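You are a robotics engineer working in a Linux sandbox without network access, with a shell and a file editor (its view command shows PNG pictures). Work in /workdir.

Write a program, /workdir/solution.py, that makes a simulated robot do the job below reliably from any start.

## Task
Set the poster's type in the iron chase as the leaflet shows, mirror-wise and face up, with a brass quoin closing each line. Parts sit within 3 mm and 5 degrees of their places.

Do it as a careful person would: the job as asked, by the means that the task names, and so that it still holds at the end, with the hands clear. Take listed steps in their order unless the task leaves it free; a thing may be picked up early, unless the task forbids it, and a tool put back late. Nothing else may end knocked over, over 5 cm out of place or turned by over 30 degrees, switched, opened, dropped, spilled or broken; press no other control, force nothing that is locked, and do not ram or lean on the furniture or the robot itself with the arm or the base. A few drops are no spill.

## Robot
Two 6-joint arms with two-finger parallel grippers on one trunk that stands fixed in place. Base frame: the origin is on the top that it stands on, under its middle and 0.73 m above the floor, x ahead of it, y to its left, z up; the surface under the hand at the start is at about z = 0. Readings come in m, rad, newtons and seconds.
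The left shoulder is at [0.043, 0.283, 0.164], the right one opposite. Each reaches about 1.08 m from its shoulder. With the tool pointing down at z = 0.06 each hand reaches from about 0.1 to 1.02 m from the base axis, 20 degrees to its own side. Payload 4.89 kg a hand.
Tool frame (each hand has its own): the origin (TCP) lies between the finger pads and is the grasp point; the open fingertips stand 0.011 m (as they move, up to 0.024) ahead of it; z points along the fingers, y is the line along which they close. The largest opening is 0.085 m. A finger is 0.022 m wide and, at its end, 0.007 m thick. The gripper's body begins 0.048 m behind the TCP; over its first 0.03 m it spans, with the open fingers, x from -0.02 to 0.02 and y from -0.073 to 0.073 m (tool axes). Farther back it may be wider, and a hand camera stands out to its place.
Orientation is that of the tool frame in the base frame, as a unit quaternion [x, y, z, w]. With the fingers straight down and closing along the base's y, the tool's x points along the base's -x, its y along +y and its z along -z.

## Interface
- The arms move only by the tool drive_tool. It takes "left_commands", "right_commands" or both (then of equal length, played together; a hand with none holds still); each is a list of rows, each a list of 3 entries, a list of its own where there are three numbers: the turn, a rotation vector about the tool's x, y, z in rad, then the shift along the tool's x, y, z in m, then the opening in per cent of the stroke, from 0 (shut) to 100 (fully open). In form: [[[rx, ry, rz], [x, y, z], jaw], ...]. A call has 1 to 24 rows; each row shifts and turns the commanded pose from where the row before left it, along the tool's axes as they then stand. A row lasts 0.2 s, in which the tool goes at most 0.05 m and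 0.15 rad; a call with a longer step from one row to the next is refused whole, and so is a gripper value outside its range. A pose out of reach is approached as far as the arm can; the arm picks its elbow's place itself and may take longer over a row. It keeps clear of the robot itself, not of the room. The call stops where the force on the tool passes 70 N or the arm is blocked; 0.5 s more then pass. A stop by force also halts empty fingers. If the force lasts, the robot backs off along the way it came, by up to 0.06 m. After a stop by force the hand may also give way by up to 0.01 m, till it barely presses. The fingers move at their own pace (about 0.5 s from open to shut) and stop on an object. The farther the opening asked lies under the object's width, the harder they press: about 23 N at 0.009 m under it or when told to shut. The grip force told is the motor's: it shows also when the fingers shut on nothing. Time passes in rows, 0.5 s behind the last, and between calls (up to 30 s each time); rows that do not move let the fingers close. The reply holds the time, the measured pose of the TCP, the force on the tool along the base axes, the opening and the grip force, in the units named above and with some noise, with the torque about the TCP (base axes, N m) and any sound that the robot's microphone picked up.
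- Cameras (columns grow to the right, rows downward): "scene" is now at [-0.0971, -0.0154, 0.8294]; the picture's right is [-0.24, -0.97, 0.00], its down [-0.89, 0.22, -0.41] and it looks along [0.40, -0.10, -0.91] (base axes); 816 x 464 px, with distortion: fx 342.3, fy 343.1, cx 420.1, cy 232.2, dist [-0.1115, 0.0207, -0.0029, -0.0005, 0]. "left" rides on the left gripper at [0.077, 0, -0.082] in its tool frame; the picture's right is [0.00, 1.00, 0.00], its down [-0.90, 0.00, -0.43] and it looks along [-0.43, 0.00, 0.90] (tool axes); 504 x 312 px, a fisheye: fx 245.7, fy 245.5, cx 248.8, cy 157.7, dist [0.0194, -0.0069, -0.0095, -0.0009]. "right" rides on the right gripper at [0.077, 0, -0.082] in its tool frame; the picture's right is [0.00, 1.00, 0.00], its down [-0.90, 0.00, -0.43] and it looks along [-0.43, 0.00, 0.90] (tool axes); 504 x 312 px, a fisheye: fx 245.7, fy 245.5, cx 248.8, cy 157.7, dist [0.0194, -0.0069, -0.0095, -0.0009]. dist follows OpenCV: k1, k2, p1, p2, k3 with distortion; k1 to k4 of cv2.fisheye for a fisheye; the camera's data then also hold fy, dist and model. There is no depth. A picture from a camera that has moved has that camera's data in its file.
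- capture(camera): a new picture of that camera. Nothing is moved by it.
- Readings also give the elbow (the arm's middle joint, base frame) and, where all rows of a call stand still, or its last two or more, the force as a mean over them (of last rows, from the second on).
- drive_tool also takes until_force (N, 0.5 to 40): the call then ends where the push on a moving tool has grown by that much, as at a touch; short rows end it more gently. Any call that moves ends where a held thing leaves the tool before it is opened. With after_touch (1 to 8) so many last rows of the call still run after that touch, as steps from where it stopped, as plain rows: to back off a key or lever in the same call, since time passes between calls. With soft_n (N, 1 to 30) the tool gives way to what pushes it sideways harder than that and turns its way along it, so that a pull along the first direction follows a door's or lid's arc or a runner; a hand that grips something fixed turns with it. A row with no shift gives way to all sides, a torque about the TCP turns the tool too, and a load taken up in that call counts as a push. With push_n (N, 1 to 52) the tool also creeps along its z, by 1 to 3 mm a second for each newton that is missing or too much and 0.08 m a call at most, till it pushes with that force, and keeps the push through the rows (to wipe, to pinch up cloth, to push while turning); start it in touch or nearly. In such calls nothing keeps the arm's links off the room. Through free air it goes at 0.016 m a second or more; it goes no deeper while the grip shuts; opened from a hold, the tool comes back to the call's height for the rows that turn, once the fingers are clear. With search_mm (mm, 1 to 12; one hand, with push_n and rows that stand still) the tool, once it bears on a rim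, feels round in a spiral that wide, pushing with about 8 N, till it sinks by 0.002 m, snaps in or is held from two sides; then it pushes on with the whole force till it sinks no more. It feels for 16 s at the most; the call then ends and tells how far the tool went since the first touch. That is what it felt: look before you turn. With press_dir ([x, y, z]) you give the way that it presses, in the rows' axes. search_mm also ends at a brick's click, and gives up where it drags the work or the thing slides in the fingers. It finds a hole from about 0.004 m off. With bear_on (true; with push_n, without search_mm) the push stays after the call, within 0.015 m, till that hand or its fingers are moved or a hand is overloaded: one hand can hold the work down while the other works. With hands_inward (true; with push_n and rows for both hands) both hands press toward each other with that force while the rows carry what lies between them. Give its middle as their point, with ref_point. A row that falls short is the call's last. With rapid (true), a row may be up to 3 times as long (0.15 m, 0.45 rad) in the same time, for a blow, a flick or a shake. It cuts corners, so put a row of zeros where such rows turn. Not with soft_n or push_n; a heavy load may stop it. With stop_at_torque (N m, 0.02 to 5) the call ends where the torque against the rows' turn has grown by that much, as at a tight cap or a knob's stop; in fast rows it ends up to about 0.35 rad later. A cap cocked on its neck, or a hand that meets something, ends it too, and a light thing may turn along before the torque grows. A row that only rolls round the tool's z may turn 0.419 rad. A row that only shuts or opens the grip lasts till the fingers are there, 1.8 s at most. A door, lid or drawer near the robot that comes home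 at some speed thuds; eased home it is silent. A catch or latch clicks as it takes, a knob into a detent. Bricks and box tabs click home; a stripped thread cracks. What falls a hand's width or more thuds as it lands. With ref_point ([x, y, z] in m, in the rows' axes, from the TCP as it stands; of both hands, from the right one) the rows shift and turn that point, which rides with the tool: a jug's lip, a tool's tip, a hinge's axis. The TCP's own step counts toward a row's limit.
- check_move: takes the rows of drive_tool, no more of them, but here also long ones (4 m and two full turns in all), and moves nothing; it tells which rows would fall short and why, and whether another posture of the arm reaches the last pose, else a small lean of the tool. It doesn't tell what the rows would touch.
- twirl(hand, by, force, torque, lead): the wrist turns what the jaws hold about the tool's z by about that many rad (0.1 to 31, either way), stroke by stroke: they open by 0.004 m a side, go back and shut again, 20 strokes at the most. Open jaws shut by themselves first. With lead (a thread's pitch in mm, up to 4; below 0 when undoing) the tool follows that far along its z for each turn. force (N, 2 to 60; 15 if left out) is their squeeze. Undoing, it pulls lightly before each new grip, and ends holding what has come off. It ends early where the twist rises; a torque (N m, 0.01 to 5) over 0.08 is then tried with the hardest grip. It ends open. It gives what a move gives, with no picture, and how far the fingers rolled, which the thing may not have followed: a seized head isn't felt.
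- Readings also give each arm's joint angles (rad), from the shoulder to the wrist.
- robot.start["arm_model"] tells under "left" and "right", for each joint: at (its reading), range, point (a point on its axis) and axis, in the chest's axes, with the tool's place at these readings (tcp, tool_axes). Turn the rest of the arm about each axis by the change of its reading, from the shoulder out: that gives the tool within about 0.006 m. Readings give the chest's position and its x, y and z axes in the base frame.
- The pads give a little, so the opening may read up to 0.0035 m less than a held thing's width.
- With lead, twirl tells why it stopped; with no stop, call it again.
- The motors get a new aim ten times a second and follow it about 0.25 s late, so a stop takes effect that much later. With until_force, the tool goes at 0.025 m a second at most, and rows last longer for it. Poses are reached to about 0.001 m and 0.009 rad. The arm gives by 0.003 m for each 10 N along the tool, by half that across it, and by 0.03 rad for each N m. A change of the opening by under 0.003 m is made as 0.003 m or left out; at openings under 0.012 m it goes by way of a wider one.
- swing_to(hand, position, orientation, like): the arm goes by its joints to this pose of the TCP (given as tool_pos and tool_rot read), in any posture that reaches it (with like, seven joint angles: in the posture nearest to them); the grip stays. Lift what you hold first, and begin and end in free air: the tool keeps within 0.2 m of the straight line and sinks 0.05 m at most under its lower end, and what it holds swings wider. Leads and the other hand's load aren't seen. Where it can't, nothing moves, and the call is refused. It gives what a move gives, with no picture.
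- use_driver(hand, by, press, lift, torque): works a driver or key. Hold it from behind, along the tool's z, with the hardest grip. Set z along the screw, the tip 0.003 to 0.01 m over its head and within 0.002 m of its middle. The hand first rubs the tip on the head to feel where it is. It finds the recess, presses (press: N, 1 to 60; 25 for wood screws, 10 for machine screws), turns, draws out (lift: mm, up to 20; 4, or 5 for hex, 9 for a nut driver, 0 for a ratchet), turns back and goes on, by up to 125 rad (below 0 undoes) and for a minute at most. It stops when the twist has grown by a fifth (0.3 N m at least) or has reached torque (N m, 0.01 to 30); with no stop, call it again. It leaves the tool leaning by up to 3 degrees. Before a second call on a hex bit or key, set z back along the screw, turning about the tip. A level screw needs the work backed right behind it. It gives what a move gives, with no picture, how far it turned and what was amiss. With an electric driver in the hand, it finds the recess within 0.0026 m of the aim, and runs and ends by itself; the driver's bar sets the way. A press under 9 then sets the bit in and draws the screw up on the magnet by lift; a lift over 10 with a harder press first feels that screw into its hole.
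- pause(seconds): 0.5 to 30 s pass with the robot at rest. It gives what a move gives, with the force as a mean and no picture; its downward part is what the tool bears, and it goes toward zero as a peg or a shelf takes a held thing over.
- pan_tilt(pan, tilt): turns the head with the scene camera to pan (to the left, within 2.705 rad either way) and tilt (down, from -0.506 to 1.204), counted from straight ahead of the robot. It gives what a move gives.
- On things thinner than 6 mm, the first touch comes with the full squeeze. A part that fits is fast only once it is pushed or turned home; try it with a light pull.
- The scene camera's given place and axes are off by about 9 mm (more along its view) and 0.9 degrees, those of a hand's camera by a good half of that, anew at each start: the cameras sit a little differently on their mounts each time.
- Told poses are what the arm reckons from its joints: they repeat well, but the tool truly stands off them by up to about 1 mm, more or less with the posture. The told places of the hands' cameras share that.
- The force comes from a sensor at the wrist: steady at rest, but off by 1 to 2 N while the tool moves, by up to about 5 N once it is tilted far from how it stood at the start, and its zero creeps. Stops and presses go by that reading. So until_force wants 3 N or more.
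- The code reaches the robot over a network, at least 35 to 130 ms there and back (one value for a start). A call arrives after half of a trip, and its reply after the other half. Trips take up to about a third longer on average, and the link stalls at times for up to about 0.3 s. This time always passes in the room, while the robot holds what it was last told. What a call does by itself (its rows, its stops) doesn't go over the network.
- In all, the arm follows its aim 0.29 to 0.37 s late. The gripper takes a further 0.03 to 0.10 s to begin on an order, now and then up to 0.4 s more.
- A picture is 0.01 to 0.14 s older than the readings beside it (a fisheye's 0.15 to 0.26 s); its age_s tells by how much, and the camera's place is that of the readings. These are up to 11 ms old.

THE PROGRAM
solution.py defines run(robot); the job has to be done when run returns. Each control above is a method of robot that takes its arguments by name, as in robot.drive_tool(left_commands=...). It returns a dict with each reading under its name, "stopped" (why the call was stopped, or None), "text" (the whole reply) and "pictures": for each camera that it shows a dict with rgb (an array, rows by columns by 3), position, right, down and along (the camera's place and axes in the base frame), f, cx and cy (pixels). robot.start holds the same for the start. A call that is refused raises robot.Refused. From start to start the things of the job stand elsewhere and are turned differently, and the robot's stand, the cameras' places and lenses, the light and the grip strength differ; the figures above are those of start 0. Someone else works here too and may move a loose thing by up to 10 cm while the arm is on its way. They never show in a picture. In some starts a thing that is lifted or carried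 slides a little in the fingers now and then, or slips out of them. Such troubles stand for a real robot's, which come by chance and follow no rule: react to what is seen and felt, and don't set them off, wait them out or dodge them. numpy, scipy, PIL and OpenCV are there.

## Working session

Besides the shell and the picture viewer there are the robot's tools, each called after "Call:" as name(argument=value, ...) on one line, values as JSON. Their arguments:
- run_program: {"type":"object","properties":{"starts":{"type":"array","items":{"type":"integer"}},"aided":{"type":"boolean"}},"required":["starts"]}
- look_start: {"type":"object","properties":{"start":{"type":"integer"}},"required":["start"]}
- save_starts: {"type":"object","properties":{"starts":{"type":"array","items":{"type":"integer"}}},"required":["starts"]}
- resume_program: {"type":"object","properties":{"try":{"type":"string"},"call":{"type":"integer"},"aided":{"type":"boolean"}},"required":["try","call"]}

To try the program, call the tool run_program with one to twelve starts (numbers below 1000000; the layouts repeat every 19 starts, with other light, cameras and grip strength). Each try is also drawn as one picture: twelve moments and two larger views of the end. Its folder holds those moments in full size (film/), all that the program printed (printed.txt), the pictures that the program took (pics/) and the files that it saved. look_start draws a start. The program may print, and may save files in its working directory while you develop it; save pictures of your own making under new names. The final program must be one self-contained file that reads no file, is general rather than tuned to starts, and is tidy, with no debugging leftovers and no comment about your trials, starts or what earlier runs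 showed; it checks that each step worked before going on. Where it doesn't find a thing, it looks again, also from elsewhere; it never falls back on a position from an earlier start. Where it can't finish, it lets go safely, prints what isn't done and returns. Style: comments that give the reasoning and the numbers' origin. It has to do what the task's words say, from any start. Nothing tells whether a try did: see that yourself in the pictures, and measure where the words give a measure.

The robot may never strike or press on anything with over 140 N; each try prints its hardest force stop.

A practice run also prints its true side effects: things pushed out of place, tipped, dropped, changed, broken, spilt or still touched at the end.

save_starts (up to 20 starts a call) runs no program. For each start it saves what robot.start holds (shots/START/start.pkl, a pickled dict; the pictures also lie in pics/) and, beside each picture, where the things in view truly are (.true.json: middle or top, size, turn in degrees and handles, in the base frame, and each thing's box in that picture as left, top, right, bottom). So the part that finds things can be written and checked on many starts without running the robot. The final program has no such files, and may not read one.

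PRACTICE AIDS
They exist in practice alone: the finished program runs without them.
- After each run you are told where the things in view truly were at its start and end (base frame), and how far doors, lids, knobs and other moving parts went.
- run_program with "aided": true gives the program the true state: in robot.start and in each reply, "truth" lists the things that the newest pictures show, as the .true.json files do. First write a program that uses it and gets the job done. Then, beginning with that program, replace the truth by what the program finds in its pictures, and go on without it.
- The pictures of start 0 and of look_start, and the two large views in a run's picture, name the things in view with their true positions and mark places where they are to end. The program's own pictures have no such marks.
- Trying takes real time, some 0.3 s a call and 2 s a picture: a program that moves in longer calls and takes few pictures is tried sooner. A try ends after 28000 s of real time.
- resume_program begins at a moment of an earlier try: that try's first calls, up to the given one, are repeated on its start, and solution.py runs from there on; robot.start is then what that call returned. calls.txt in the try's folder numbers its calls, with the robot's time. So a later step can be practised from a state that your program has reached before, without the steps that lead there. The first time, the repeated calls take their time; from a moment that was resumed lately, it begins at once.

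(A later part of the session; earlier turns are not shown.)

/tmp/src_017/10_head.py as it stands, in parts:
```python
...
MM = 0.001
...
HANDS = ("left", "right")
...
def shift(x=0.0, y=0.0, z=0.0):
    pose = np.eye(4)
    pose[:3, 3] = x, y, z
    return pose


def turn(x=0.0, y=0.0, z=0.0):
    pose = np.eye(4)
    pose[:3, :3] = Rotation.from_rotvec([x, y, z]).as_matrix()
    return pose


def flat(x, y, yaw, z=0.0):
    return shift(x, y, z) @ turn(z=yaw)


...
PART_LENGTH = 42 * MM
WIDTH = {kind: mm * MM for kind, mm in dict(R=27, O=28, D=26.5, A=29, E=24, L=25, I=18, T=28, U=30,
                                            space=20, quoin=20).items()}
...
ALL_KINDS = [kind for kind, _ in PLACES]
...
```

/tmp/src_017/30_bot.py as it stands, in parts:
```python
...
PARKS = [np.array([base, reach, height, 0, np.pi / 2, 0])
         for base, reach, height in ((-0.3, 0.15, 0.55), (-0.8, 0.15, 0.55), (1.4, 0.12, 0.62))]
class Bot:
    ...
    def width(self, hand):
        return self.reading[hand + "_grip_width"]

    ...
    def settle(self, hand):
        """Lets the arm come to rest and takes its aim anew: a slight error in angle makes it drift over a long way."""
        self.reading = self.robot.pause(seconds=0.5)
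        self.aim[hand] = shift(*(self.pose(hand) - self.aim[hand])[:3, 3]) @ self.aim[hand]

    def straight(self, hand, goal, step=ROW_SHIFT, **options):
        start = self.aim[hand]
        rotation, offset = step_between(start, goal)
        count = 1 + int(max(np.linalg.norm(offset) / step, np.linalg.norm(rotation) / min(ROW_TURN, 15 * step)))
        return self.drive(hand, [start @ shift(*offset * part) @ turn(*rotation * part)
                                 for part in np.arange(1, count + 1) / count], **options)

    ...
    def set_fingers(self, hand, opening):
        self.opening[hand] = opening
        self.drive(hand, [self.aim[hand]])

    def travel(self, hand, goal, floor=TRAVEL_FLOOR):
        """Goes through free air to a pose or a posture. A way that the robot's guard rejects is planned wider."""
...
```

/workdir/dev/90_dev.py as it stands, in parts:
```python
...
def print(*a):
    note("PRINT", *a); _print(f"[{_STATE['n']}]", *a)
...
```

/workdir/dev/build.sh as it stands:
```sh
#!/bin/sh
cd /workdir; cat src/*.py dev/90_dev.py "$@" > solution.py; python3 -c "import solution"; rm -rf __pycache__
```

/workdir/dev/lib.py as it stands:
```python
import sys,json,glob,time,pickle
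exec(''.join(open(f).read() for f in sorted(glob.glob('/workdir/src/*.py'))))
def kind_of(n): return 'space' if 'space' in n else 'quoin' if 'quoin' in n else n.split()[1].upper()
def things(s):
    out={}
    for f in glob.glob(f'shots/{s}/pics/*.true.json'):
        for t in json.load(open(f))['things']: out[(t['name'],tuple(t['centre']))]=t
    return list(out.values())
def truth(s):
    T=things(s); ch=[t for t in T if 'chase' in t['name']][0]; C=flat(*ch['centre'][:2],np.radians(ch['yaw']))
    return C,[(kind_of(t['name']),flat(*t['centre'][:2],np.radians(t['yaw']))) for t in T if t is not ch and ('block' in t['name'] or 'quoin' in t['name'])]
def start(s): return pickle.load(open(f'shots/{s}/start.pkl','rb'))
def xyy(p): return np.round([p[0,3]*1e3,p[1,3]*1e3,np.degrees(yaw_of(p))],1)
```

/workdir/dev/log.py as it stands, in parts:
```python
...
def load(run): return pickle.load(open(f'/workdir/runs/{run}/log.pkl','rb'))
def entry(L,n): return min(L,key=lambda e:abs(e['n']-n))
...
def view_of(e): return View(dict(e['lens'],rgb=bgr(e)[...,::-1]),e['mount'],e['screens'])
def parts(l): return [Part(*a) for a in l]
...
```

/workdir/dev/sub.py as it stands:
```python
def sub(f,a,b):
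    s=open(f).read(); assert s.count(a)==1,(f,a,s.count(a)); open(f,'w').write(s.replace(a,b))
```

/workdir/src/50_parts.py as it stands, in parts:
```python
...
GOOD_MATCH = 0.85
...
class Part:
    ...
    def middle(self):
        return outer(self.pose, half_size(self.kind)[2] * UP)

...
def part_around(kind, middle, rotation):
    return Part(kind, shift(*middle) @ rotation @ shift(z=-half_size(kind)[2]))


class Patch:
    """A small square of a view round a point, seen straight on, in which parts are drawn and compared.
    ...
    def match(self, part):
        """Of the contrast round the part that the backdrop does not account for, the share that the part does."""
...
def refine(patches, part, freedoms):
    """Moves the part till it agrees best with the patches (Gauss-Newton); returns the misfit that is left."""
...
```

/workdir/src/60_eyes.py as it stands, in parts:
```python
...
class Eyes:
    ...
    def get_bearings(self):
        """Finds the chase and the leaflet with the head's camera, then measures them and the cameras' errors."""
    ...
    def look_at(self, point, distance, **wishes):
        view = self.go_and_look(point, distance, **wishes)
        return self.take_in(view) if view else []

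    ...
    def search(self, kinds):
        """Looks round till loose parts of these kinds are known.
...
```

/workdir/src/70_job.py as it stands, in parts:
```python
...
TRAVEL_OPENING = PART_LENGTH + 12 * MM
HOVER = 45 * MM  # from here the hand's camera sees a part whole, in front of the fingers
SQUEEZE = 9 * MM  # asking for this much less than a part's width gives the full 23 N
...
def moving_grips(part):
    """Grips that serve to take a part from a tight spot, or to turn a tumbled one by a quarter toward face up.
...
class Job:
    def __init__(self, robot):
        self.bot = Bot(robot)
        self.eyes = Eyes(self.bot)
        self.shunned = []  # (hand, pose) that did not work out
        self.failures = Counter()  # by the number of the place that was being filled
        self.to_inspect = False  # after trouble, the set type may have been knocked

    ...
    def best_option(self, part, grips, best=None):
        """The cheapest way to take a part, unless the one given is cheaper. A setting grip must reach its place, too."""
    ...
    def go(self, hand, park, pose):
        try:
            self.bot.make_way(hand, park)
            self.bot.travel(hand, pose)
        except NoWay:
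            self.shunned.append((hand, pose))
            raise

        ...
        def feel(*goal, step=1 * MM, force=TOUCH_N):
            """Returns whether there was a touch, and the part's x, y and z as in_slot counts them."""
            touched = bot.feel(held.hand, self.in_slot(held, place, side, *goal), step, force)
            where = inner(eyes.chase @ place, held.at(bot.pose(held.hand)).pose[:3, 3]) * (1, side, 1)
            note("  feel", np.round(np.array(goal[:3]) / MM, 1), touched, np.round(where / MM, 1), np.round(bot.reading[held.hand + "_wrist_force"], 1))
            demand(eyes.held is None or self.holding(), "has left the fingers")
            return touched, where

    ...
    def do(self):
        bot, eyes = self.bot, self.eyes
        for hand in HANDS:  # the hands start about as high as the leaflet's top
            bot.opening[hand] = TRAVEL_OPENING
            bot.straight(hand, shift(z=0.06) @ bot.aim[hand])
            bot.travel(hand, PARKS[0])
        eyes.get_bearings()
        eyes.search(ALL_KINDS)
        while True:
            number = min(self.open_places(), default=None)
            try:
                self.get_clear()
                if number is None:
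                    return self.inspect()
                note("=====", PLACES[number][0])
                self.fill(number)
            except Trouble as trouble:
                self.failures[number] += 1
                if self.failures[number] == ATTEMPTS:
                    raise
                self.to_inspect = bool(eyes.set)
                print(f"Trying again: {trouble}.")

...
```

Call:
run_program(starts=[11,1,9,13,17,10], aided=true)

```text
start 11: the program ran to its end; ended at 946 s after 661 calls; force stops 0; side effects: none; picture: runs/018_start11/film.png
truly, at the start (base frame, m): iron chase middle [0.305, -0.05, 0.009], turned -90.0 degrees; letter r type block middle [0.206, -0.28, 0.012], turned 50.0 degrees; letter o type block middle [0.323, -0.262, 0.012], turned 69.0 degrees; letter d type block middle [0.259, -0.358, 0.012], turned 118.0 degrees; letter a type block middle [0.086, -0.225, 0.012], turned -147.0 degrees; blank space block middle [0.379, 0.223, 0.01], turned -80.0 degrees; letter d type block middle [0.236, -0.435, 0.012], turned -108.0 degrees; letter e type block middle [0.235, -0.219, 0.012], turned -99.0 degrees; brass quoin middle [0.195, -0.034, 0.01], turned -10.0 degrees; letter l type block middle [0.319, 0.137, 0.012], turned -49.0 degrees; letter e type block middle [0.154, 0.269, 0.012], turned -155.0 degrees; letter i type block middle [0.257, 0.163, 0.012], turned 3.0 degrees; letter t type block middle [0.138, -0.038, 0.012], turned 93.0 degrees; letter u type block middle [0.081, 0.162, 0.012], turned -79.0 degrees; letter r type block middle [0.062, 0.223, 0.012], turned 44.0 degrees; letter a type block middle [0.248, 0.378, 0.012], turned 156.0 degrees
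truly, at the end (base frame, m): iron chase middle [0.305, -0.05, 0.009], turned -90.0 degrees; letter r type block middle [0.273, -0.013, 0.02], turned -90.0 degrees; letter o type block middle [0.338, -0.11, 0.02], turned 90.0 degrees; letter d type block middle [0.337, -0.083, 0.02], turned -90.0 degrees; letter a type block middle [0.337, -0.055, 0.02], turned -90.0 degrees; blank space block middle [0.338, -0.031, 0.018], turned -90.0 degrees; letter d type block middle [0.337, -0.007, 0.02], turned -90.0 degrees; letter e type block middle [0.337, 0.018, 0.02], turned -90.0 degrees; brass quoin middle [0.337, 0.04, 0.018], turned 90.0 degrees; letter l type block middle [0.273, -0.139, 0.02], turned -90.0 degrees; letter e type block middle [0.273, -0.114, 0.02], turned -90.0 degrees; letter i type block middle [0.272, -0.093, 0.02], turned -90.0 degrees; letter t type block middle [0.273, -0.07, 0.02], turned -90.0 degrees; letter u type block middle [0.273, -0.041, 0.02], turned -90.0 degrees; letter r type block middle [0.337, -0.138, 0.02], turned -90.0 degrees; letter a type block middle [0.273, 0.015, 0.02], turned -90.0 degrees
[91] Trying again: the left arm was stopped on its way: the held thing left the tool.
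[126] Trying again: the right arm was stopped on its way: the held thing left the tool.
[661] Both lines are set and closed.
pictures 95 calls 661 robot s 945.7 real s 742

start 1: the program ran to its end; ended at 1090 s after 743 calls; force stops 0; side effects: none; picture: runs/018_start1/film.png
truly, at the start (base frame, m): iron chase middle [0.309, 0.083, 0.009], turned -92.0 degrees; letter r type block middle [0.025, -0.195, 0.012], turned -83.0 degrees; letter o type block middle [0.233, -0.209, 0.012], turned 79.0 degrees; letter d type block middle [0.345, -0.137, 0.012], turned 107.0 degrees; letter a type block middle [0.223, -0.081, 0.012], turned -16.0 degrees; blank space block middle [0.244, 0.411, 0.01], turned -42.0 degrees; letter d type block middle [0.436, 0.059, 0.012], turned -56.0 degrees; letter e type block middle [0.447, -0.119, 0.012], turned 49.0 degrees; brass quoin middle [0.233, 0.347, 0.01], turned -25.0 degrees; letter l type block middle [0.212, 0.251, 0.012], turned -143.0 degrees; letter e type block middle [0.453, 0.315, 0.012], turned 70.0 degrees; letter i type block middle [0.146, 0.249, 0.012], turned 126.0 degrees; letter t type block middle [0.098, 0.081, 0.012], turned -111.0 degrees; letter u type block middle [0.29, 0.518, 0.012], turned 103.0 degrees; letter r type block middle [0.152, 0.145, 0.012], turned -173.0 degrees; letter a type block middle [0.391, 0.507, 0.012], turned -38.0 degrees
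truly, at the end (base frame, m): iron chase middle [0.309, 0.083, 0.009], turned -92.0 degrees; letter r type block middle [0.278, 0.121, 0.02], turned -92.0 degrees; letter o type block middle [0.34, 0.022, 0.02], turned 88.0 degrees; letter d type block middle [0.343, 0.125, 0.02], turned -92.0 degrees; letter a type block middle [0.279, 0.149, 0.02], turned -92.0 degrees; blank space block middle [0.342, 0.102, 0.018], turned 88.0 degrees; letter d type block middle [0.34, 0.049, 0.02], turned -92.0 degrees; letter e type block middle [0.344, 0.15, 0.02], turned -92.0 degrees; brass quoin middle [0.279, 0.174, 0.018], turned -92.0 degrees; letter l type block middle [0.274, -0.004, 0.02], turned -92.0 degrees; letter e type block middle [0.275, 0.02, 0.02], turned -92.0 degrees; letter i type block middle [0.276, 0.041, 0.02], turned 88.0 degrees; letter t type block middle [0.276, 0.064, 0.02], turned -92.0 degrees; letter u type block middle [0.277, 0.093, 0.02], turned -92.0 degrees; letter r type block middle [0.339, -0.005, 0.02], turned -92.0 degrees; letter a type block middle [0.342, 0.077, 0.02], turned -92.0 degrees
[175] Trying again: the left arm was stopped on its way: the held thing left the tool.
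[202] Trying again: the left arm was stopped on its way: the held thing left the tool.
[743] Both lines are set and closed.
pictures 113 calls 743 robot s 1090.4 real s 822

start 9: the program ran to its end; ended at 1212 s after 808 calls; force stops 0; side effects: none; picture: runs/018_start9/film.png
truly, at the start (base frame, m): iron chase middle [0.362, 0.002, 0.009], turned -92.0 degrees; letter r type block middle [0.423, -0.274, 0.012], turned -22.0 degrees; letter o type block middle [0.215, -0.31, 0.012], turned 111.0 degrees; letter d type block middle [0.238, 0.021, 0.012], turned 70.0 degrees; letter a type block middle [0.202, -0.095, 0.012], turned 11.0 degrees; blank space block middle [0.275, 0.374, 0.01], turned -98.0 degrees; letter d type block middle [0.335, -0.317, 0.012], turned -114.0 degrees; letter e type block middle [0.497, -0.088, 0.012], turned 14.0 degrees; brass quoin middle [0.393, 0.291, 0.01], turned 84.0 degrees; letter l type block middle [0.505, 0.382, 0.012], turned -26.0 degrees; letter e type block middle [0.151, -0.033, 0.012], turned -116.0 degrees; letter i type block middle [0.394, 0.237, 0.012], turned -31.0 degrees; letter t type block middle [0.259, -0.207, 0.012], turned -131.0 degrees; letter u type block middle [0.231, 0.181, 0.012], turned -127.0 degrees; letter r type block middle [0.32, 0.198, 0.012], turned -59.0 degrees; letter a type block middle [0.486, 0.192, 0.012], turned -106.0 degrees
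truly, at the end (base frame, m): iron chase middle [0.362, 0.002, 0.009], turned -92.0 degrees; letter r type block middle [0.331, 0.041, 0.02], turned -92.0 degrees; letter o type block middle [0.393, -0.059, 0.02], turned 88.0 degrees; letter d type block middle [0.393, -0.032, 0.02], turned -92.0 degrees; letter a type block middle [0.332, 0.069, 0.02], turned -92.0 degrees; blank space block middle [0.395, 0.021, 0.018], turned -92.0 degrees; letter d type block middle [0.396, 0.044, 0.02], turned -92.0 degrees; letter e type block middle [0.397, 0.069, 0.02], turned -92.0 degrees; brass quoin middle [0.398, 0.092, 0.018], turned 88.0 degrees; letter l type block middle [0.326, -0.085, 0.02], turned -92.0 degrees; letter e type block middle [0.328, -0.061, 0.02], turned -92.0 degrees; letter i type block middle [0.328, -0.04, 0.02], turned -92.0 degrees; letter t type block middle [0.329, -0.017, 0.02], turned -92.0 degrees; letter u type block middle [0.33, 0.012, 0.02], turned -92.0 degrees; letter r type block middle [0.392, -0.086, 0.02], turned -92.0 degrees; letter a type block middle [0.394, -0.004, 0.02], turned -92.0 degrees
[137] Trying again: the left arm was stopped on its way: the held thing left the tool.
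[241] Trying again: the left arm was stopped on its way: the held thing left the tool.
[425] Trying again: the E did not come up with the hand.
[716] Trying again: the left arm was stopped on its way: stopped in row 5 (left hand): the held thing left the tool; the commanded pose is now the measured one.
[808] Both lines are set and closed.
pictures 122 calls 808 robot s 1212.0 real s 897

start 13: the program ran to its end; ended at 935 s after 684 calls; force stops 0; side effects: none; picture: runs/018_start13/film.png
truly, at the start (base frame, m): iron chase middle [0.354, 0.023, 0.009], turned -89.0 degrees; letter r type block middle [0.328, -0.343, 0.012], turned -60.0 degrees; letter o type block middle [0.3, -0.195, 0.012], turned -115.0 degrees; letter d type block middle [0.518, -0.022, 0.012], turned -92.0 degrees; letter a type block middle [0.448, -0.232, 0.012], turned 134.0 degrees; blank space block middle [0.399, 0.248, 0.01], turned 63.0 degrees; letter d type block middle [0.206, -0.351, 0.012], turned 92.0 degrees; letter e type block middle [0.143, -0.143, 0.012], turned 80.0 degrees; brass quoin middle [0.186, 0.096, 0.01], turned 32.0 degrees; letter l type block middle [0.51, 0.371, 0.012], turned -43.0 degrees; letter e type block middle [0.171, 0.032, 0.012], turned -39.0 degrees; letter i type block middle [0.155, 0.215, 0.012], turned -16.0 degrees; letter t type block middle [0.206, -0.058, 0.012], turned 177.0 degrees; letter u type block middle [0.332, 0.303, 0.012], turned 67.0 degrees; letter r type block middle [0.267, 0.239, 0.012], turned -106.0 degrees; letter a type block middle [0.472, 0.243, 0.012], turned 169.0 degrees
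truly, at the end (base frame, m): iron chase middle [0.354, 0.023, 0.009], turned -89.0 degrees; letter r type block middle [0.388, -0.064, 0.02], turned -89.0 degrees; letter o type block middle [0.388, -0.037, 0.02], turned -89.0 degrees; letter d type block middle [0.387, -0.01, 0.02], turned -89.0 degrees; letter a type block middle [0.321, 0.088, 0.02], turned -89.0 degrees; blank space block middle [0.386, 0.043, 0.018], turned 91.0 degrees; letter d type block middle [0.386, 0.066, 0.02], turned -89.0 degrees; letter e type block middle [0.322, -0.042, 0.02], turned -89.0 degrees; brass quoin middle [0.32, 0.112, 0.018], turned 91.0 degrees; letter l type block middle [0.323, -0.066, 0.02], turned -89.0 degrees; letter e type block middle [0.385, 0.091, 0.02], turned -89.0 degrees; letter i type block middle [0.322, -0.021, 0.02], turned -89.0 degrees; letter t type block middle [0.322, 0.002, 0.02], turned -89.0 degrees; letter u type block middle [0.321, 0.031, 0.02], turned -89.0 degrees; letter r type block middle [0.321, 0.06, 0.02], turned -89.0 degrees; letter a type block middle [0.387, 0.018, 0.02], turned -89.0 degrees
[156] Trying again: the right arm was stopped on its way: the held thing left the tool.
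[191] Trying again: the right arm was stopped on its way: the held thing left the tool.
[492] Trying again: the E has slid in the fingers.
[684] Both lines are set and closed.
pictures 107 calls 684 robot s 934.6 real s 735

start 17: the program ran to its end; ended at 959 s after 728 calls; force stops 0; side effects: none; picture: runs/018_start17/film.png
truly, at the start (base frame, m): iron chase middle [0.205, -0.031, 0.009], turned -9.0 degrees; letter r type block middle [0.535, -0.225, 0.012], turned 83.0 degrees; letter o type block middle [0.367, -0.293, 0.012], turned -114.0 degrees; letter d type block middle [0.467, -0.408, 0.012], turned -51.0 degrees; letter a type block middle [0.407, -0.129, 0.012], turned 82.0 degrees; blank space block middle [0.349, 0.182, 0.01], turned -92.0 degrees; letter d type block middle [0.463, -0.055, 0.012], turned 34.0 degrees; letter e type block middle [0.318, -0.222, 0.012], turned -93.0 degrees; brass quoin middle [0.297, 0.343, 0.01], turned -174.0 degrees; letter l type block middle [0.387, 0.116, 0.012], turned -84.0 degrees; letter e type block middle [0.236, 0.42, 0.012], turned 165.0 degrees; letter i type block middle [0.396, 0.237, 0.012], turned 91.0 degrees; letter t type block middle [0.165, -0.179, 0.012], turned -101.0 degrees; letter u type block middle [0.46, 0.02, 0.012], turned 5.0 degrees; letter r type block middle [0.28, 0.281, 0.012], turned -179.0 degrees; brass quoin middle [0.397, -0.007, 0.01], turned 145.0 degrees
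truly, at the end (base frame, m): iron chase middle [0.205, -0.031, 0.009], turned -9.0 degrees; letter r type block middle [0.297, -0.013, 0.02], turned -9.0 degrees; letter o type block middle [0.27, -0.009, 0.02], turned 171.0 degrees; letter d type block middle [0.168, 0.008, 0.02], turned -9.0 degrees; letter a type block middle [0.215, 0.0, 0.02], turned -9.0 degrees; blank space block middle [0.191, 0.004, 0.018], turned 171.0 degrees; letter d type block middle [0.243, -0.004, 0.02], turned -9.0 degrees; letter e type block middle [0.143, 0.013, 0.02], turned -10.0 degrees; brass quoin middle [0.11, -0.048, 0.018], turned 170.0 degrees; letter l type block middle [0.287, -0.077, 0.02], turned -9.0 degrees; letter e type block middle [0.263, -0.074, 0.02], turned -9.0 degrees; letter i type block middle [0.242, -0.07, 0.02], turned 171.0 degrees; letter t type block middle [0.219, -0.066, 0.02], turned -9.0 degrees; letter u type block middle [0.191, -0.061, 0.02], turned -9.0 degrees; letter r type block middle [0.163, -0.057, 0.02], turned -9.0 degrees; letter a type block middle [0.135, -0.053, 0.02], turned -9.0 degrees
[318] Trying again: the right arm was stopped on its way: the held thing left the tool.
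[344] Trying again: the right arm was stopped on its way: the held thing left the tool.
[422] Trying again: the E has slid in the fingers.
[633] Trying again: the quoin has slid in the fingers.
[658] Trying again: the right arm was stopped on its way: stopped in row 9 (right hand): the held thing left the tool; the commanded pose is now the measured one.
[728] Both lines are set and closed.
pictures 111 calls 728 robot s 959.0 real s 757

start 10: the program ran to its end; ended at 1102 s after 762 calls; force stops 0; side effects: none; picture: runs/018_start10/film.png
truly, at the start (base frame, m): iron chase middle [0.351, 0.013, 0.009], turned -95.0 degrees; letter r type block middle [0.327, -0.368, 0.012], turned -58.0 degrees; letter o type block middle [0.505, -0.205, 0.012], turned -108.0 degrees; letter d type block middle [0.388, -0.309, 0.012], turned -107.0 degrees; letter a type block middle [0.359, -0.438, 0.012], turned -95.0 degrees; blank space block middle [0.37, 0.233, 0.01], turned 166.0 degrees; letter d type block middle [0.38, -0.229, 0.012], turned -138.0 degrees; letter e type block middle [0.183, -0.216, 0.012], turned -110.0 degrees; brass quoin middle [0.451, 0.197, 0.01], turned 151.0 degrees; letter l type block middle [0.498, 0.101, 0.012], turned -143.0 degrees; letter e type block middle [0.34, 0.304, 0.012], turned 35.0 degrees; letter i type block middle [0.598, 0.277, 0.012], turned 83.0 degrees; letter t type block middle [0.19, -0.039, 0.012], turned -13.0 degrees; letter u type block middle [0.197, 0.338, 0.012], turned 168.0 degrees; letter r type block middle [0.184, 0.07, 0.012], turned -178.0 degrees; letter a type block middle [0.492, 0.381, 0.012], turned 150.0 degrees
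truly, at the end (base frame, m): iron chase middle [0.351, 0.013, 0.009], turned -95.0 degrees; letter r type block middle [0.376, -0.078, 0.02], turned -95.0 degrees; letter o type block middle [0.378, -0.05, 0.02], turned -95.0 degrees; letter d type block middle [0.388, 0.052, 0.02], turned -95.0 degrees; letter a type block middle [0.325, 0.081, 0.02], turned -95.0 degrees; blank space block middle [0.386, 0.029, 0.018], turned 85.0 degrees; letter d type block middle [0.38, -0.023, 0.02], turned -95.0 degrees; letter e type block middle [0.313, -0.048, 0.02], turned -95.0 degrees; brass quoin middle [0.393, 0.1, 0.018], turned 86.0 degrees; letter l type block middle [0.311, -0.072, 0.02], turned -95.0 degrees; letter e type block middle [0.39, 0.077, 0.02], turned -95.0 degrees; letter i type block middle [0.315, -0.027, 0.02], turned 85.0 degrees; letter t type block middle [0.317, -0.004, 0.02], turned -95.0 degrees; letter u type block middle [0.32, 0.025, 0.02], turned -95.0 degrees; letter r type block middle [0.322, 0.053, 0.02], turned -95.0 degrees; letter a type block middle [0.383, 0.005, 0.02], turned -95.0 degrees
[84] Trying again: the left arm was stopped on its way: the held thing left the tool.
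[123] Trying again: the fingers met something on their way down to the R.
[153] Trying again: the fingers met something on their way down to the R.
[188] Trying again: the left arm was stopped on its way: the held thing left the tool.
[308] Trying again: the O has slid in the fingers.
[762] Both lines are set and closed.
pictures 113 calls 762 robot s 1102.1 real s 837
```

```bash
cd /workdir; cat runs/018_start10/printed.txt | cut -c1-200 | head -5; grep -v " seen " runs/018_start10/notes.txt | awk -F'[][ ]' '$2>=80 && $2<=215' | cut -c1-200; echo; grep -v " seen " runs/018_start9/notes.txt | awk -F'[][ ]' '$2>=410 && $2<=460' | grep -v "in place" | cut -c1-200; grep -B3 "has slid" runs/018_start*/notes.txt | grep "in hand" | cut -c1-150
```

```text
[84] Trying again: the left arm was stopped on its way: the held thing left the tool.
[123] Trying again: the fingers met something on their way down to the R.
[153] Trying again: the fingers met something on their way down to the R.
[188] Trying again: the left arm was stopped on its way: the held thing left the tool.
[308] Trying again: the O has slid in the fingers.
[84 118s 106r] INJECTED drop R [ 0.402 -0.069  0.082]
[84 118s 106r] PRINT Trying again: the left arm was stopped on its way: the held thing left the tool.
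[101 138s 123r] examined [ 0.398 -0.046  0.   ] R (388.5 -49.9 -91.1) [385. -49.  25.] [0.05 0.29 0.95] 0.93 TRUE r [-0.3  1.1  0.7] yaw 0 tilt 18
[101 138s 123r] ===== R
[101 138s 123r] option R (388.5 -49.9 -91.1) left 5 False 4.29 -1
[107 153s 131r] clearing (237.5 -112.5 -90) [0. 0. 1.] -0.96
[115 164s 140r] option R (237.5 -112.5 -90) left 0.7 True 0 -1
[119 170s 145r] option R (237.8 -112.6 -90.1) left 0.3 True 0 -1
[123 176s 148r] PRINT Trying again: the fingers met something on their way down to the R.
[144 208s 173r] examined [ 0.238 -0.113  0.012] R (237.8 -112.8 -89.4) [ 238. -113.   11.] [-0. -0.  1.] 0.96 TRUE r [0.2 0.2 0.7] yaw -1 tilt 0
[144 208s 173r] ===== R
[144 208s 173r] option R (237.8 -112.8 -89.4) left 1.2 True 0 -1
[149 222s 181r] option R (237.1 -112.6 -89.6) left 0.3 True 0 -1
[153 228s 184r] PRINT Trying again: the fingers met something on their way down to the R.
[171 252s 205r] examined [ 0.238 -0.113  0.012] R (237.5 -112.9 -89.4) [ 238. -113.   11.] [-0.   -0.01  1.  ] 0.96 TRUE r [0.1 0.4 0.9] yaw -1 tilt 0
[171 252s 205r] ===== R
[171 252s 205r] option R (327.3 -368.1 -57.1) left 1.5 True 0 -1
[175 260s 211r] option R (326.8 -367.9 -57.9) left 0.6 True 0 -1
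[185 273s 219r] chase (9.9 -3.8 -10) 0.21
[187 275s 221r] SOUND heard: thud
[188 276s 222r] INJECTED drop R [ 0.393 -0.033  0.169]
[188 276s 222r] PRINT Trying again: the left arm was stopped on its way: the held thing left the tool.
[206 302s 242r] examined [0.342 0.022 0.   ] R (345.3 18.8 49.7) [346.  19.  29.] [ 0.02 -0.   -1.  ] 0.99 TRUE r [ 1.1 -0.3 -1.2] yaw 0 tilt 180
[206 302s 242r] ===== R
[206 302s 242r] option R (345.3 18.8 49.7) left 11.1 False 10.5 -0.73
[212 313s 250r] clearing (126 137.5 180) [1. 0. 0.] -0.7

[410 654s 495r]   feel [-4.5 -0.5  4.5] False [-4.5 -0.6  5.3] [-0.8 -0.4 -0.3]
[411 656s 497r]   feel [ 6.  -0.5  5.3] True [ 0.6 -0.4  5.5] [-0.3  2.5 -0.6]
[415 660s 500r] chase (-0.1 -0 0.1) 0.93
[415 660s 500r] ===== E
[415 660s 500r] option E (496.6 -87.8 14) right 0.9 True 0 -1
[419 666s 504r] option E (498.1 -87.1 14.3) right 0.6 True 0 -1
[425 675s 509r] STOPPED stopped in row 4 (right hand): the held thing left the tool; the commanded pose is now the measured one
[425 675s 509r] PRINT Trying again: the E did not come up with the hand.
[443 700s 530r] examined [ 0.524 -0.08   0.01 ] E (513.6 -82.4 -0.8) [525. -80.  12.] [-1.   -0.01  0.02] 0.98 TRUE e [-0.3 -0.1 -0.8] yaw -165 tilt 90
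[443 700s 530r] ===== E
[443 700s 531r] option E (513.6 -82.4 -0.8) right 10.6 False 9.01 -1
[450 720s 544r] clearing (101 112.5 0) [-1.  0.  0.] -1
runs/018_start10/notes.txt-[308 457s 357r] in hand [ 0.   0.  -4.7] 0.93 TRUE o [-0.4 -0.2 -6. ] yaw -0 tilt 7
runs/018_start13/notes.txt-[492 680s 540r] in hand [ 0.  -0.   4.5] 0.87 TRUE e [2.1 0.6 1.2] yaw 0 tilt 8
runs/018_start17/notes.txt-[422 553s 441r] in hand [ 0.  -0.  -8.5] 0.95 TRUE e [ 0.2  0.1 -6.7] yaw -0 tilt 7
runs/018_start17/notes.txt-[633 830s 665r] in hand [ 0.   0.  -4.6] 0.92 TRUE quoin [-0.6  0.6 -1.4] yaw 180 tilt 3
```

```bash
cd /workdir && grep -h -A7 "INJECTED move" runs/018_start{10,17,1}/notes.txt | grep -E "INJECTED move|chase|search" | cut -c1-120 | head -60
```

```text
[71 98s 90r] INJECTED move (-7.9 -1.5 -17.2)
[412 595s 460r] INJECTED move (-7.8 -2 -17.2)
[426 612s 471r] chase (2.5 0 2.3) 0.1
[430 615s 475r] chase (-6.2 -3.4 -13.3) 0.23
[430 615s 475r] chase (-7.6 -1.7 -17.2) 0.98
[434 618s 478r] chase (0.2 0.3 -0.1) 0.95
[438 622s 481r] chase (0 -0.6 0.2) 0.93
[501 716s 554r] INJECTED move (13.4 -14.8 -0)
[511 728s 562r] chase (-0.2 5.2 2.7) 0
[515 734s 567r] chase (-0 1.7 0.7) 0
[515 734s 568r] chase (13.7 -15.4 0) 1
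[519 737s 571r] chase (-0.4 -0 -0) 0.87
[524 745s 577r] chase (0.2 -0.6 -0) 0.56
[563 801s 622r] INJECTED move (-23.8 44 -17.2)
[573 816s 632r] chase (0 4.5 0.2) 0
[577 822s 640r] chase (-0.6 9.3 0.5) 0
[577 822s 640r] chase (-23.6 43.9 -17.4) 1
[581 825s 643r] chase (-0.1 0.3 0) 0.89
[585 830s 647r] chase (0.1 0.2 -0.2) 1
[141 182s 157r] INJECTED move (-35.9 -34.8 17.2)
[151 195s 166r] chase (11.1 -6.9 4.2) 0.03
[155 198s 168r] chase (-5.4 -7.7 5) 0.04
[155 198s 169r] chase (-35.9 -35 17.2) 0.94
[159 200s 172r] chase (0.3 -0.2 -0.1) 0.92
[163 203s 175r] chase (0.4 -0.3 0.2) 0.76
[218 281s 235r] INJECTED move (1.1 -7.9 -17.2)
[235 308s 251r] chase (4.3 -4.4 -5.6) 0.11
[239 311s 253r] chase (-4.6 -0 2.3) 0.13
[239 311s 253r] chase (0.6 -8.3 -16.6) 1
[243 313s 256r] chase (-0.1 -0.1 -0.1) 0.99
[247 317s 259r] chase (0.9 0.1 0) 0.85
[305 396s 325r] INJECTED move (-20 -1.3 17.2)
[394 516s 412r] INJECTED move (-21.7 -45 17.2)
[410 543s 431r] chase (-2 11.3 17) 0
[414 547s 435r] chase (5.7 3.5 0.6) 0.05
[414 547s 435r] chase (-20.8 -44.8 17.1) 1
[418 550s 438r] chase (-0.5 0.4 0.1) 0.96
[422 553s 441r] chase (-0.2 -0.1 -0.1) 1
[456 590s 470r] INJECTED move (7.8 -1.9 17.2)
[470 608s 482r] chase (-1.2 -1.1 3.1) 0.07
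[474 613s 486r] chase (6.3 -2.3 15.2) 0.33
[474 613s 486r] chase (8.1 -1.8 17.3) 1
[478 616s 489r] chase (-0 0 -0.1) 0.99
[482 619s 492r] chase (0.2 -0.7 -0.1) 0.88
[85 116s 98r] INJECTED move (-9 49.2 17.2)
[95 129s 107r] chase (0 0 -0) 0
[99 133s 111r] chase (6.2 -1.8 14) 0
[99 133s 111r] chase (-8.4 49.3 17.3) 1
[103 136s 114r] chase (0.5 0.6 0) 0.89
[107 139s 117r] chase (-0.6 -0.7 -0) 0.9
[162 208s 169r] INJECTED move (95.1 31 17.2)
[281 432s 349r] INJECTED move (15.8 -12.2 17.2)
[299 467s 373r] chase (1.2 -1.3 2.3) 0.05
[303 470s 376r] chase (61 0.7 16.8) 0.08
[303 470s 376r] chase (14.7 -13.2 17.1) 1
[307 473s 379r] chase (0.2 -0.1 0) 0.95
[311 476s 382r] chase (-0.4 -0.1 -0) 0.95
[523 771s 599r] INJECTED move (-7.2 3.6 -0)
[652 973s 742r] INJECTED move (-49.7 5.8 -17.2)
```

```bash
cd /workdir && python3 - <<'E'
exec(open('/workdir/dev/log.py').read().split("if __name__")[0])
for t in things(1):
    if 'space' in t['name'] or 'quoin' in t['name'] or 'letter i' in t['name']: print(t)
E
grep -h "space" runs/01[5-8]*/notes.txt | grep -E "examined|INJECTED" | cut -c1-200; grep -l "examined.*space" runs/01[5-8]*/notes.txt
```

```text
{'name': 'blank space block', 'centre': [0.244, 0.411, 0.01], 'size': [0.02, 0.042, 0.019], 'yaw': -42.0, 'tilt': 0, 'foot_top_z': [0.0, 0.019], 'box': [147, -68, 189, -34]}
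{'name': 'brass quoin', 'centre': [0.233, 0.347, 0.01], 'size': [0.02, 0.042, 0.02], 'yaw': -25.0, 'tilt': 0, 'foot_top_z': [0.0, 0.02], 'box': [109, -65, 149, -33]}
{'name': 'letter i type block', 'centre': [0.146, 0.249, 0.012], 'size': [0.018, 0.042, 0.023], 'yaw': 126.0, 'tilt': 0, 'foot_top_z': [0.0, 0.023], 'box': [59, -92, 112, -47]}
[232 336s 268r] INJECTED drop space [ 0.347 -0.03   0.092]
[250 367s 292r] examined [ 0.338 -0.022  0.   ] space (339.4 -33.4 9.1) [339. -27.  29.] [-0.1  -0.65  0.75] 0.89 TRUE space [-0.1  0.2  0.1] yaw 179 tilt 41
[277 413s 327r] examined [0.428 0.029 0.01 ] space (428.1 30.1 -74.3) [428.  30.   9.] [-0.04  0.01  1.  ] 0.98 TRUE space [-0.3 -0.   0.8] yaw -180 tilt 90
[246 355s 303r] INJECTED drop space [0.386 0.087 0.093]
[263 378s 325r] examined [0.392 0.139 0.01 ] space (393.2 140.5 -130.2) [393. 140.   9.] [-0.08 -0.01  1.  ] 0.98 TRUE space [-0.3  0.   0.6] yaw -5 tilt 90
[346 550s 440r] INJECTED drop space [0.324 0.011 0.093]
[363 573s 460r] examined [0.342 0.014 0.   ] space (341 11.2 78.3) [341.  11.  17.] [-0.01  0.01  1.  ] 0.98 TRUE space [-0.  -0.9  0.7] yaw 180 tilt 0
[344 549s 420r] INJECTED drop space [ 0.411 -0.057  0.084]
[361 573s 439r] examined [ 0.495 -0.093  0.01 ] space (496.7 -93.1 -128.9) [497. -93.   9.] [-0.02  0.01  1.  ] 0.99 TRUE a [ 77.3 -76.9  13.2] yaw 39 tilt 0
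runs/016_start4/notes.txt
runs/017_start11/notes.txt
runs/017_start22/notes.txt
runs/017_start8/notes.txt
```

```bash
cd /workdir && cat > dev/t12.py <<'E'
# does the picture from the hover tell a standing space from one on its side?
exec(open('/workdir/dev/log.py').read().split("if __name__")[0])
import re,os
for run in sorted(os.listdir('runs')):
    if not re.match(sys.argv[1],run) or not os.path.exists(f'runs/{run}/log.pkl'): continue
    txt=open(f'runs/{run}/notes.txt').read(); ms=list(re.finditer(r'\[(\d+) [^\]]*\] option space \((.*?)\) \w+ \S+ True',txt))
    if not ms: continue
    L=load(run); m=ms[-1]; e=entry(L,int(m[1])); v=view_of(e); x,y,a=map(float,m[2].split()); p=Part('space',flat(x*MM,y*MM,np.radians(a)))
    known=[q for q in parts(e['loose']) if q.match>.85 and np.linalg.norm(q.middle()-p.middle())>.02]
    tilt=[t['tilt'] for t in e['truth'] or [] if 'space' in t['name']]
    patch=Patch(v,p.middle(),.5*MM,.032,known,e['chase'])
    r=part_around('space',p.middle(),turn(z=np.radians(a))@turn(y=np.pi/2))
    a0=refine([patch],p,[0,1,2,5]); a1=refine([patch],r,[0,1,2,3])
    print(run,tilt,round(a1/a0,3),round(p.match,3),round(r.match,3),np.round([p.middle()[2]*1e3,r.middle()[2]*1e3],1),round(np.linalg.norm(v.eye-p.middle()),3),flush=True)
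E
(python3 dev/t12.py '01[356]' > v/f1.txt 2>&1 & python3 dev/t12.py '01[78]' > v/f2.txt 2>&1; wait); cat v/f1.txt v/f2.txt
```

```text
013_start1 [0] 0.987 0.936 0.934 [9.8 9. ] 0.168
013_start12 [0] 1.069 0.97 0.965 [9.6 9.3] 0.167
013_start14 [0] 0.908 0.974 0.976 [7.5 7.9] 0.169
013_start6 [0] 1.191 0.978 0.971 [8.7 8.7] 0.16
013_start8 [0] 0.958 0.932 0.931 [8.5 8.2] 0.158
015_start0 [0] 1.112 0.953 0.945 [9.4 9.1] 0.163
015_start11 [0] 1.06 0.958 0.953 [8.4 8.4] 0.159
015_start13 [0] 0.866 0.973 0.977 [7.4 8.1] 0.16
015_start14 [0] 0.884 0.974 0.976 [7.3 7.7] 0.169
015_start17 [0] 1.031 0.958 0.952 [10.1  9.3] 0.165
015_start18 [0] 0.903 0.98 0.983 [8.1 8.5] 0.161
015_start2 [0] 0.888 0.977 0.979 [9.8 9.4] 0.161
015_start9 [0] 0.913 0.982 0.983 [8.2 8.6] 0.164
016_start15 [0] 1.015 0.977 0.975 [8.6 8.9] 0.175
016_start16 [0] 0.903 0.983 0.985 [7.9 8.8] 0.175
016_start22 [0] 1.034 0.968 0.966 [8.2 8.6] 0.164
016_start4 [90] 0.821 0.94 0.95 [7.7 7.5] 0.167
016_start7 [0] 0.982 0.966 0.965 [7.7 7.5] 0.166
017_start11 [90] 0.897 0.956 0.96 [7.5 7.5] 0.16
017_start14 [0] 1.069 0.957 0.952 [9.2 9.5] 0.155
017_start22 [0] 1.054 0.949 0.942 [9.  8.7] 0.161
017_start4 [0] 1.0 0.969 0.967 [9.2 8.7] 0.168
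017_start5 [0] 0.966 0.944 0.945 [7.9 8.2] 0.172
017_start8 [0] 1.062 0.986 0.984 [6.9 7.1] 0.158
018_start1 [0] 0.958 0.976 0.977 [8.7 9. ] 0.167
018_start10 [0] 1.221 0.957 0.944 [8.3 8.1] 0.166
018_start11 [0] 1.108 0.959 0.952 [8.4 8.1] 0.158
018_start13 [0] 0.926 0.974 0.975 [7.5 7.6] 0.16
018_start17 [0] 0.998 0.956 0.954 [10.2  8.8] 0.163
018_start9 [0] 0.912 0.985 0.986 [8.4 8.7] 0.164
```

```bash
cd /workdir && cat > /tmp/e5.py <<'E'
exec(open('/workdir/dev/sub.py').read())
sub('src/70_job.py','self.to_inspect = bool(eyes.set)','self.to_inspect = True')
sub('src/70_job.py','# after trouble, the set type may have been knocked','# after trouble, the chase or the set type may have been knocked')
E
python3 /tmp/e5.py; cat > dev/93_gauge.py <<'E'

def _do(self):
    bot, eyes = self.bot, self.eyes
    for hand in HANDS:
        bot.opening[hand] = TRAVEL_OPENING
        bot.straight(hand, shift(z=0.06) @ bot.aim[hand]); bot.travel(hand, PARKS[0])
    eyes.get_bearings(); eyes.search(ALL_KINDS)
    for kind in ("space", "I", "E", "U", "space"):
        part = next(p for p in eyes.loose if p.kind == kind and p.match >= GOOD_MATCH)
        eyes.look_at(part.middle(), 0.18)
        part = min(eyes.loose, key=lambda p: np.linalg.norm(p.middle() - part.middle())); out = []
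        for span in (PART_LENGTH, WIDTH[kind]):
            o = self.best_option(part, [g for g in moving_grips(part) if abs(g.span - span) < 1e-6])
            if o is None: continue
            hover = o.grip.pose @ shift(z=-HOVER); bot.opening[o.hand] = o.grip.opening
            self.go(o.hand, o.park, hover); bot.settle(o.hand); bot.feel(o.hand, o.grip.pose, 5 * MM, 8); w = []
            for _ in range(2):
                bot.set_fingers(o.hand, span - SQUEEZE); w.append(bot.width(o.hand))
                bot.settle(o.hand); w.append(bot.width(o.hand)); f = bot.reading[o.hand + "_finger_force"]
                bot.set_fingers(o.hand, o.grip.opening)
            bot.straight(o.hand, hover, 0.015)
            out.append(f"{o.hand[0]} {span*1e3:.0f} c{o.grip.cost:.1f} {np.round((np.array(w)-span)*1e3,1)} {f}N")
        print(kind, *out)
Job.do = _do
E
sh dev/build.sh dev/93_gauge.py
```

```text
(no output)
```

Call:
run_program(starts=[2,6,15], aided=true)

```text
start 2: the program ran to its end; ended at 310 s after 212 calls; force stops 0; side effects: none; picture: runs/019_start2/film.png
truly, at the start (base frame, m): iron chase middle [0.27, 0.047, 0.009], turned 167.0 degrees; letter r type block middle [0.471, -0.123, 0.012], turned 159.0 degrees; letter o type block middle [0.509, -0.369, 0.012], turned 27.0 degrees; letter d type block middle [0.362, -0.102, 0.012], turned 7.0 degrees; letter a type block middle [0.209, -0.321, 0.012], turned 26.0 degrees; blank space block middle [0.431, 0.248, 0.01], turned 126.0 degrees; letter d type block middle [0.342, -0.275, 0.012], turned -32.0 degrees; letter e type block middle [0.473, -0.021, 0.012], turned -179.0 degrees; brass quoin middle [0.331, 0.251, 0.01], turned -126.0 degrees; letter l type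 block middle [0.55, 0.275, 0.012], turned -94.0 degrees; letter e type block middle [0.463, 0.158, 0.012], turned 111.0 degrees; letter i type block middle [0.14, 0.235, 0.012], turned 44.0 degrees; letter t type block middle [0.479, -0.229, 0.012], turned -96.0 degrees; letter u type block middle [0.441, 0.324, 0.012], turned 92.0 degrees; letter r type block middle [0.203, 0.309, 0.012], turned -178.0 degrees; letter a type block middle [0.447, 0.079, 0.012], turned 9.0 degrees
truly, at the end (base frame, m): iron chase middle [0.27, 0.047, 0.009], turned 167.0 degrees; letter r type block middle [0.471, -0.123, 0.012], turned 159.0 degrees; letter o type block middle [0.509, -0.369, 0.012], turned 27.0 degrees; letter d type block middle [0.362, -0.102, 0.012], turned 7.0 degrees; letter a type block middle [0.209, -0.321, 0.012], turned 26.0 degrees; blank space block middle [0.431, 0.248, 0.01], turned 126.0 degrees; letter d type block middle [0.342, -0.275, 0.012], turned -32.0 degrees; letter e type block middle [0.473, -0.021, 0.012], turned -179.0 degrees; brass quoin middle [0.331, 0.251, 0.01], turned -126.0 degrees; letter l type block middle [0.55, 0.275, 0.012], turned -94.0 degrees; letter e type block middle [0.463, 0.158, 0.012], turned 111.0 degrees; letter i type block middle [0.142, 0.234, 0.012], turned 44.0 degrees; letter t type block middle [0.479, -0.229, 0.012], turned -96.0 degrees; letter u type block middle [0.441, 0.324, 0.012], turned 93.0 degrees; letter r type block middle [0.203, 0.309, 0.012], turned -178.0 degrees; letter a type block middle [0.447, 0.079, 0.012], turned 9.0 degrees
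[102] space l 42 c3.5 [0. 0. 0. 0.] 20.1N l 20 c3.0 [0. 0. 0. 0.] 20.0N
[130] I r 42 c3.0 [0. 0. 0. 0.] 20.1N r 18 c3.0 [-0. -0. -0. -0.] 22.2N
[156] E r 42 c3.0 [0. 0. 0. 0.] 24.7N r 24 c3.0 [0.1 0.1 0.1 0.1] 24.4N
[182] U r 42 c3.0 [0. 0. 0. 0.] 24.0N r 30 c3.0 [-0.1 -0.1 -0.1 -0.1] 24.3N
[208] space r 42 c3.5 [0. 0. 0. 0.] 24.5N r 20 c3.0 [0. 0. 0. 0.] 19.8N
[212] Not set: R (line 1), O (line 1), D (line 1), A (line 1), space (line 1), D (line 1), E (line 1), quoin (line 1), L (line 2), E (line 2), I (line 2), T (line 2), U (line 2), R (line 2), A (line 2), quoin (line 2).
pictures 22 calls 212 robot s 309.6 real s 205

start 6: the program ran to its end; ended at 346 s after 214 calls; force stops 0; side effects: none; picture: runs/019_start6/film.png
truly, at the start (base frame, m): iron chase middle [0.349, -0.04, 0.009], turned -94.0 degrees; letter r type block middle [0.44, -0.218, 0.012], turned 170.0 degrees; letter o type block middle [0.388, -0.502, 0.012], turned 31.0 degrees; letter d type block middle [0.338, -0.321, 0.012], turned -20.0 degrees; letter a type block middle [0.272, -0.362, 0.012], turned -61.0 degrees; blank space block middle [0.493, 0.231, 0.01], turned -26.0 degrees; letter d type block middle [0.199, -0.209, 0.012], turned 147.0 degrees; letter e type block middle [0.447, -0.408, 0.012], turned -89.0 degrees; brass quoin middle [0.331, 0.354, 0.01], turned 164.0 degrees; letter l type block middle [0.373, 0.163, 0.012], turned -108.0 degrees; letter e type block middle [0.144, 0.225, 0.012], turned -104.0 degrees; letter i type block middle [0.139, -0.078, 0.012], turned -123.0 degrees; letter t type block middle [0.468, -0.012, 0.012], turned -179.0 degrees; letter u type block middle [0.085, 0.152, 0.012], turned -69.0 degrees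; letter r type block middle [0.488, 0.13, 0.012], turned 85.0 degrees; letter a type block middle [0.255, 0.228, 0.012], turned -112.0 degrees
truly, at the end (base frame, m): iron chase middle [0.349, -0.04, 0.009], turned -94.0 degrees; letter r type block middle [0.44, -0.218, 0.012], turned 170.0 degrees; letter o type block middle [0.388, -0.502, 0.012], turned 31.0 degrees; letter d type block middle [0.338, -0.321, 0.012], turned -20.0 degrees; letter a type block middle [0.272, -0.362, 0.012], turned -61.0 degrees; blank space block middle [0.433, 0.23, 0.01], turned -27.0 degrees; letter d type block middle [0.199, -0.209, 0.012], turned 147.0 degrees; letter e type block middle [0.445, -0.407, 0.012], turned -88.0 degrees; brass quoin middle [0.331, 0.354, 0.01], turned 164.0 degrees; letter l type block middle [0.373, 0.163, 0.012], turned -108.0 degrees; letter e type block middle [0.144, 0.225, 0.012], turned -104.0 degrees; letter i type block middle [0.14, -0.078, 0.012], turned -122.0 degrees; letter t type block middle [0.468, -0.012, 0.012], turned -179.0 degrees; letter u type block middle [0.084, 0.153, 0.012], turned -69.0 degrees; letter r type block middle [0.488, 0.13, 0.012], turned 85.0 degrees; letter a type block middle [0.255, 0.228, 0.012], turned -112.0 degrees
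[99] space l 42 c3.5 [-8.8 -8.8 -8.8 -8.8] 0.1N l 20 c3.0 [-8.8 -8.8 -8.8 -8.8] 0.1N
[126] I l 42 c3.5 [0. 0. 0. 0.] 18.0N l 18 c3.0 [-0. -0. -0. -0.] 20.0N
[158] E l 42 c3.5 [0. 0. 0. 0.] 22.7N l 24 c3.5 [0. 0. 0. 0.] 22.9N
[184] U l 42 c3.5 [0. 0. 0. 0.] 22.1N l 30 c3.5 [0. 0. 0. 0.] 23.0N
[210] space l 42 c3.5 [0. 0. 0. 0.] 22.4N l 20 c3.0 [0. 0. 0. 0.] 17.9N
[214] Not set: R (line 1), O (line 1), D (line 1), A (line 1), space (line 1), D (line 1), E (line 1), quoin (line 1), L (line 2), E (line 2), I (line 2), T (line 2), U (line 2), R (line 2), A (line 2), quoin (line 2).
pictures 22 calls 214 robot s 345.5 real s 222

start 15: the program ran to its end; ended at 320 s after 228 calls; force stops 0; side effects: none; picture: runs/019_start15/film.png
truly, at the start (base frame, m): iron chase middle [0.327, -0.121, 0.009], turned 5.0 degrees; letter r type block middle [0.496, -0.391, 0.012], turned -102.0 degrees; letter o type block middle [0.306, -0.468, 0.012], turned 15.0 degrees; letter d type block middle [0.227, -0.26, 0.012], turned -63.0 degrees; letter a type block middle [0.527, -0.508, 0.012], turned 136.0 degrees; blank space block middle [0.201, 0.228, 0.01], turned 123.0 degrees; letter d type block middle [0.455, -0.279, 0.012], turned -174.0 degrees; letter e type block middle [0.116, -0.227, 0.012], turned -54.0 degrees; brass quoin middle [0.462, 0.051, 0.01], turned -41.0 degrees; letter l type block middle [0.415, 0.219, 0.012], turned 115.0 degrees; letter e type block middle [0.164, 0.143, 0.012], turned 154.0 degrees; letter i type block middle [0.367, 0.075, 0.012], turned 42.0 degrees; letter t type block middle [0.322, -0.25, 0.012], turned -43.0 degrees; letter u type block middle [0.182, 0.022, 0.012], turned -35.0 degrees; letter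 r type block middle [0.201, 0.294, 0.012], turned -92.0 degrees; letter a type block middle [0.261, 0.14, 0.012], turned -124.0 degrees
truly, at the end (base frame, m): iron chase middle [0.327, -0.121, 0.009], turned 5.0 degrees; letter r type block middle [0.496, -0.391, 0.012], turned -102.0 degrees; letter o type block middle [0.306, -0.468, 0.012], turned 15.0 degrees; letter d type block middle [0.227, -0.26, 0.012], turned -63.0 degrees; letter a type block middle [0.527, -0.508, 0.012], turned 136.0 degrees; blank space block middle [0.201, 0.229, 0.01], turned 122.0 degrees; letter d type block middle [0.455, -0.279, 0.012], turned -174.0 degrees; letter e type block middle [0.115, -0.227, 0.012], turned -54.0 degrees; brass quoin middle [0.462, 0.051, 0.01], turned -41.0 degrees; letter l type block middle [0.415, 0.219, 0.012], turned 115.0 degrees; letter e type block middle [0.164, 0.143, 0.012], turned 154.0 degrees; letter i type block middle [0.367, 0.075, 0.012], turned 42.0 degrees; letter t type block middle [0.322, -0.25, 0.012], turned -43.0 degrees; letter u type block middle [0.183, 0.022, 0.012], turned -36.0 degrees; letter r type block middle [0.201, 0.294, 0.012], turned -92.0 degrees; letter a type block middle [0.261, 0.14, 0.012], turned -124.0 degrees
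[111] space l 42 c3.5 [0. 0. 0. 0.] 25.0N l 20 c4.0 [-0.1 -0.1 -0.1 -0.1] 25.1N
[137] I l 42 c3.0 [0. 0. 0. 0.] 24.9N l 18 c3.0 [-0.2 -0.2 -0.2 -0.2] 21.9N
[166] E l 42 c3.0 [0. 0. 0. 0.] 25.1N l 24 c3.0 [0.1 0.1 0.1 0.1] 24.6N
[193] U l 42 c3.0 [0. 0. 0. 0.] 24.4N l 30 c3.0 [0.1 0.1 0.1 0.1] 30.1N
[222] space l 42 c3.5 [0. 0. 0. 0.] 25.3N r 20 c3.0 [-0.1 -0.1 -0.1 -0.1] 24.2N
[228] Not set: R (line 1), O (line 1), D (line 1), A (line 1), space (line 1), D (line 1), E (line 1), quoin (line 1), L (line 2), E (line 2), I (line 2), T (line 2), U (line 2), R (line 2), A (line 2), quoin (line 2).
pictures 24 calls 228 robot s 320.2 real s 218
```

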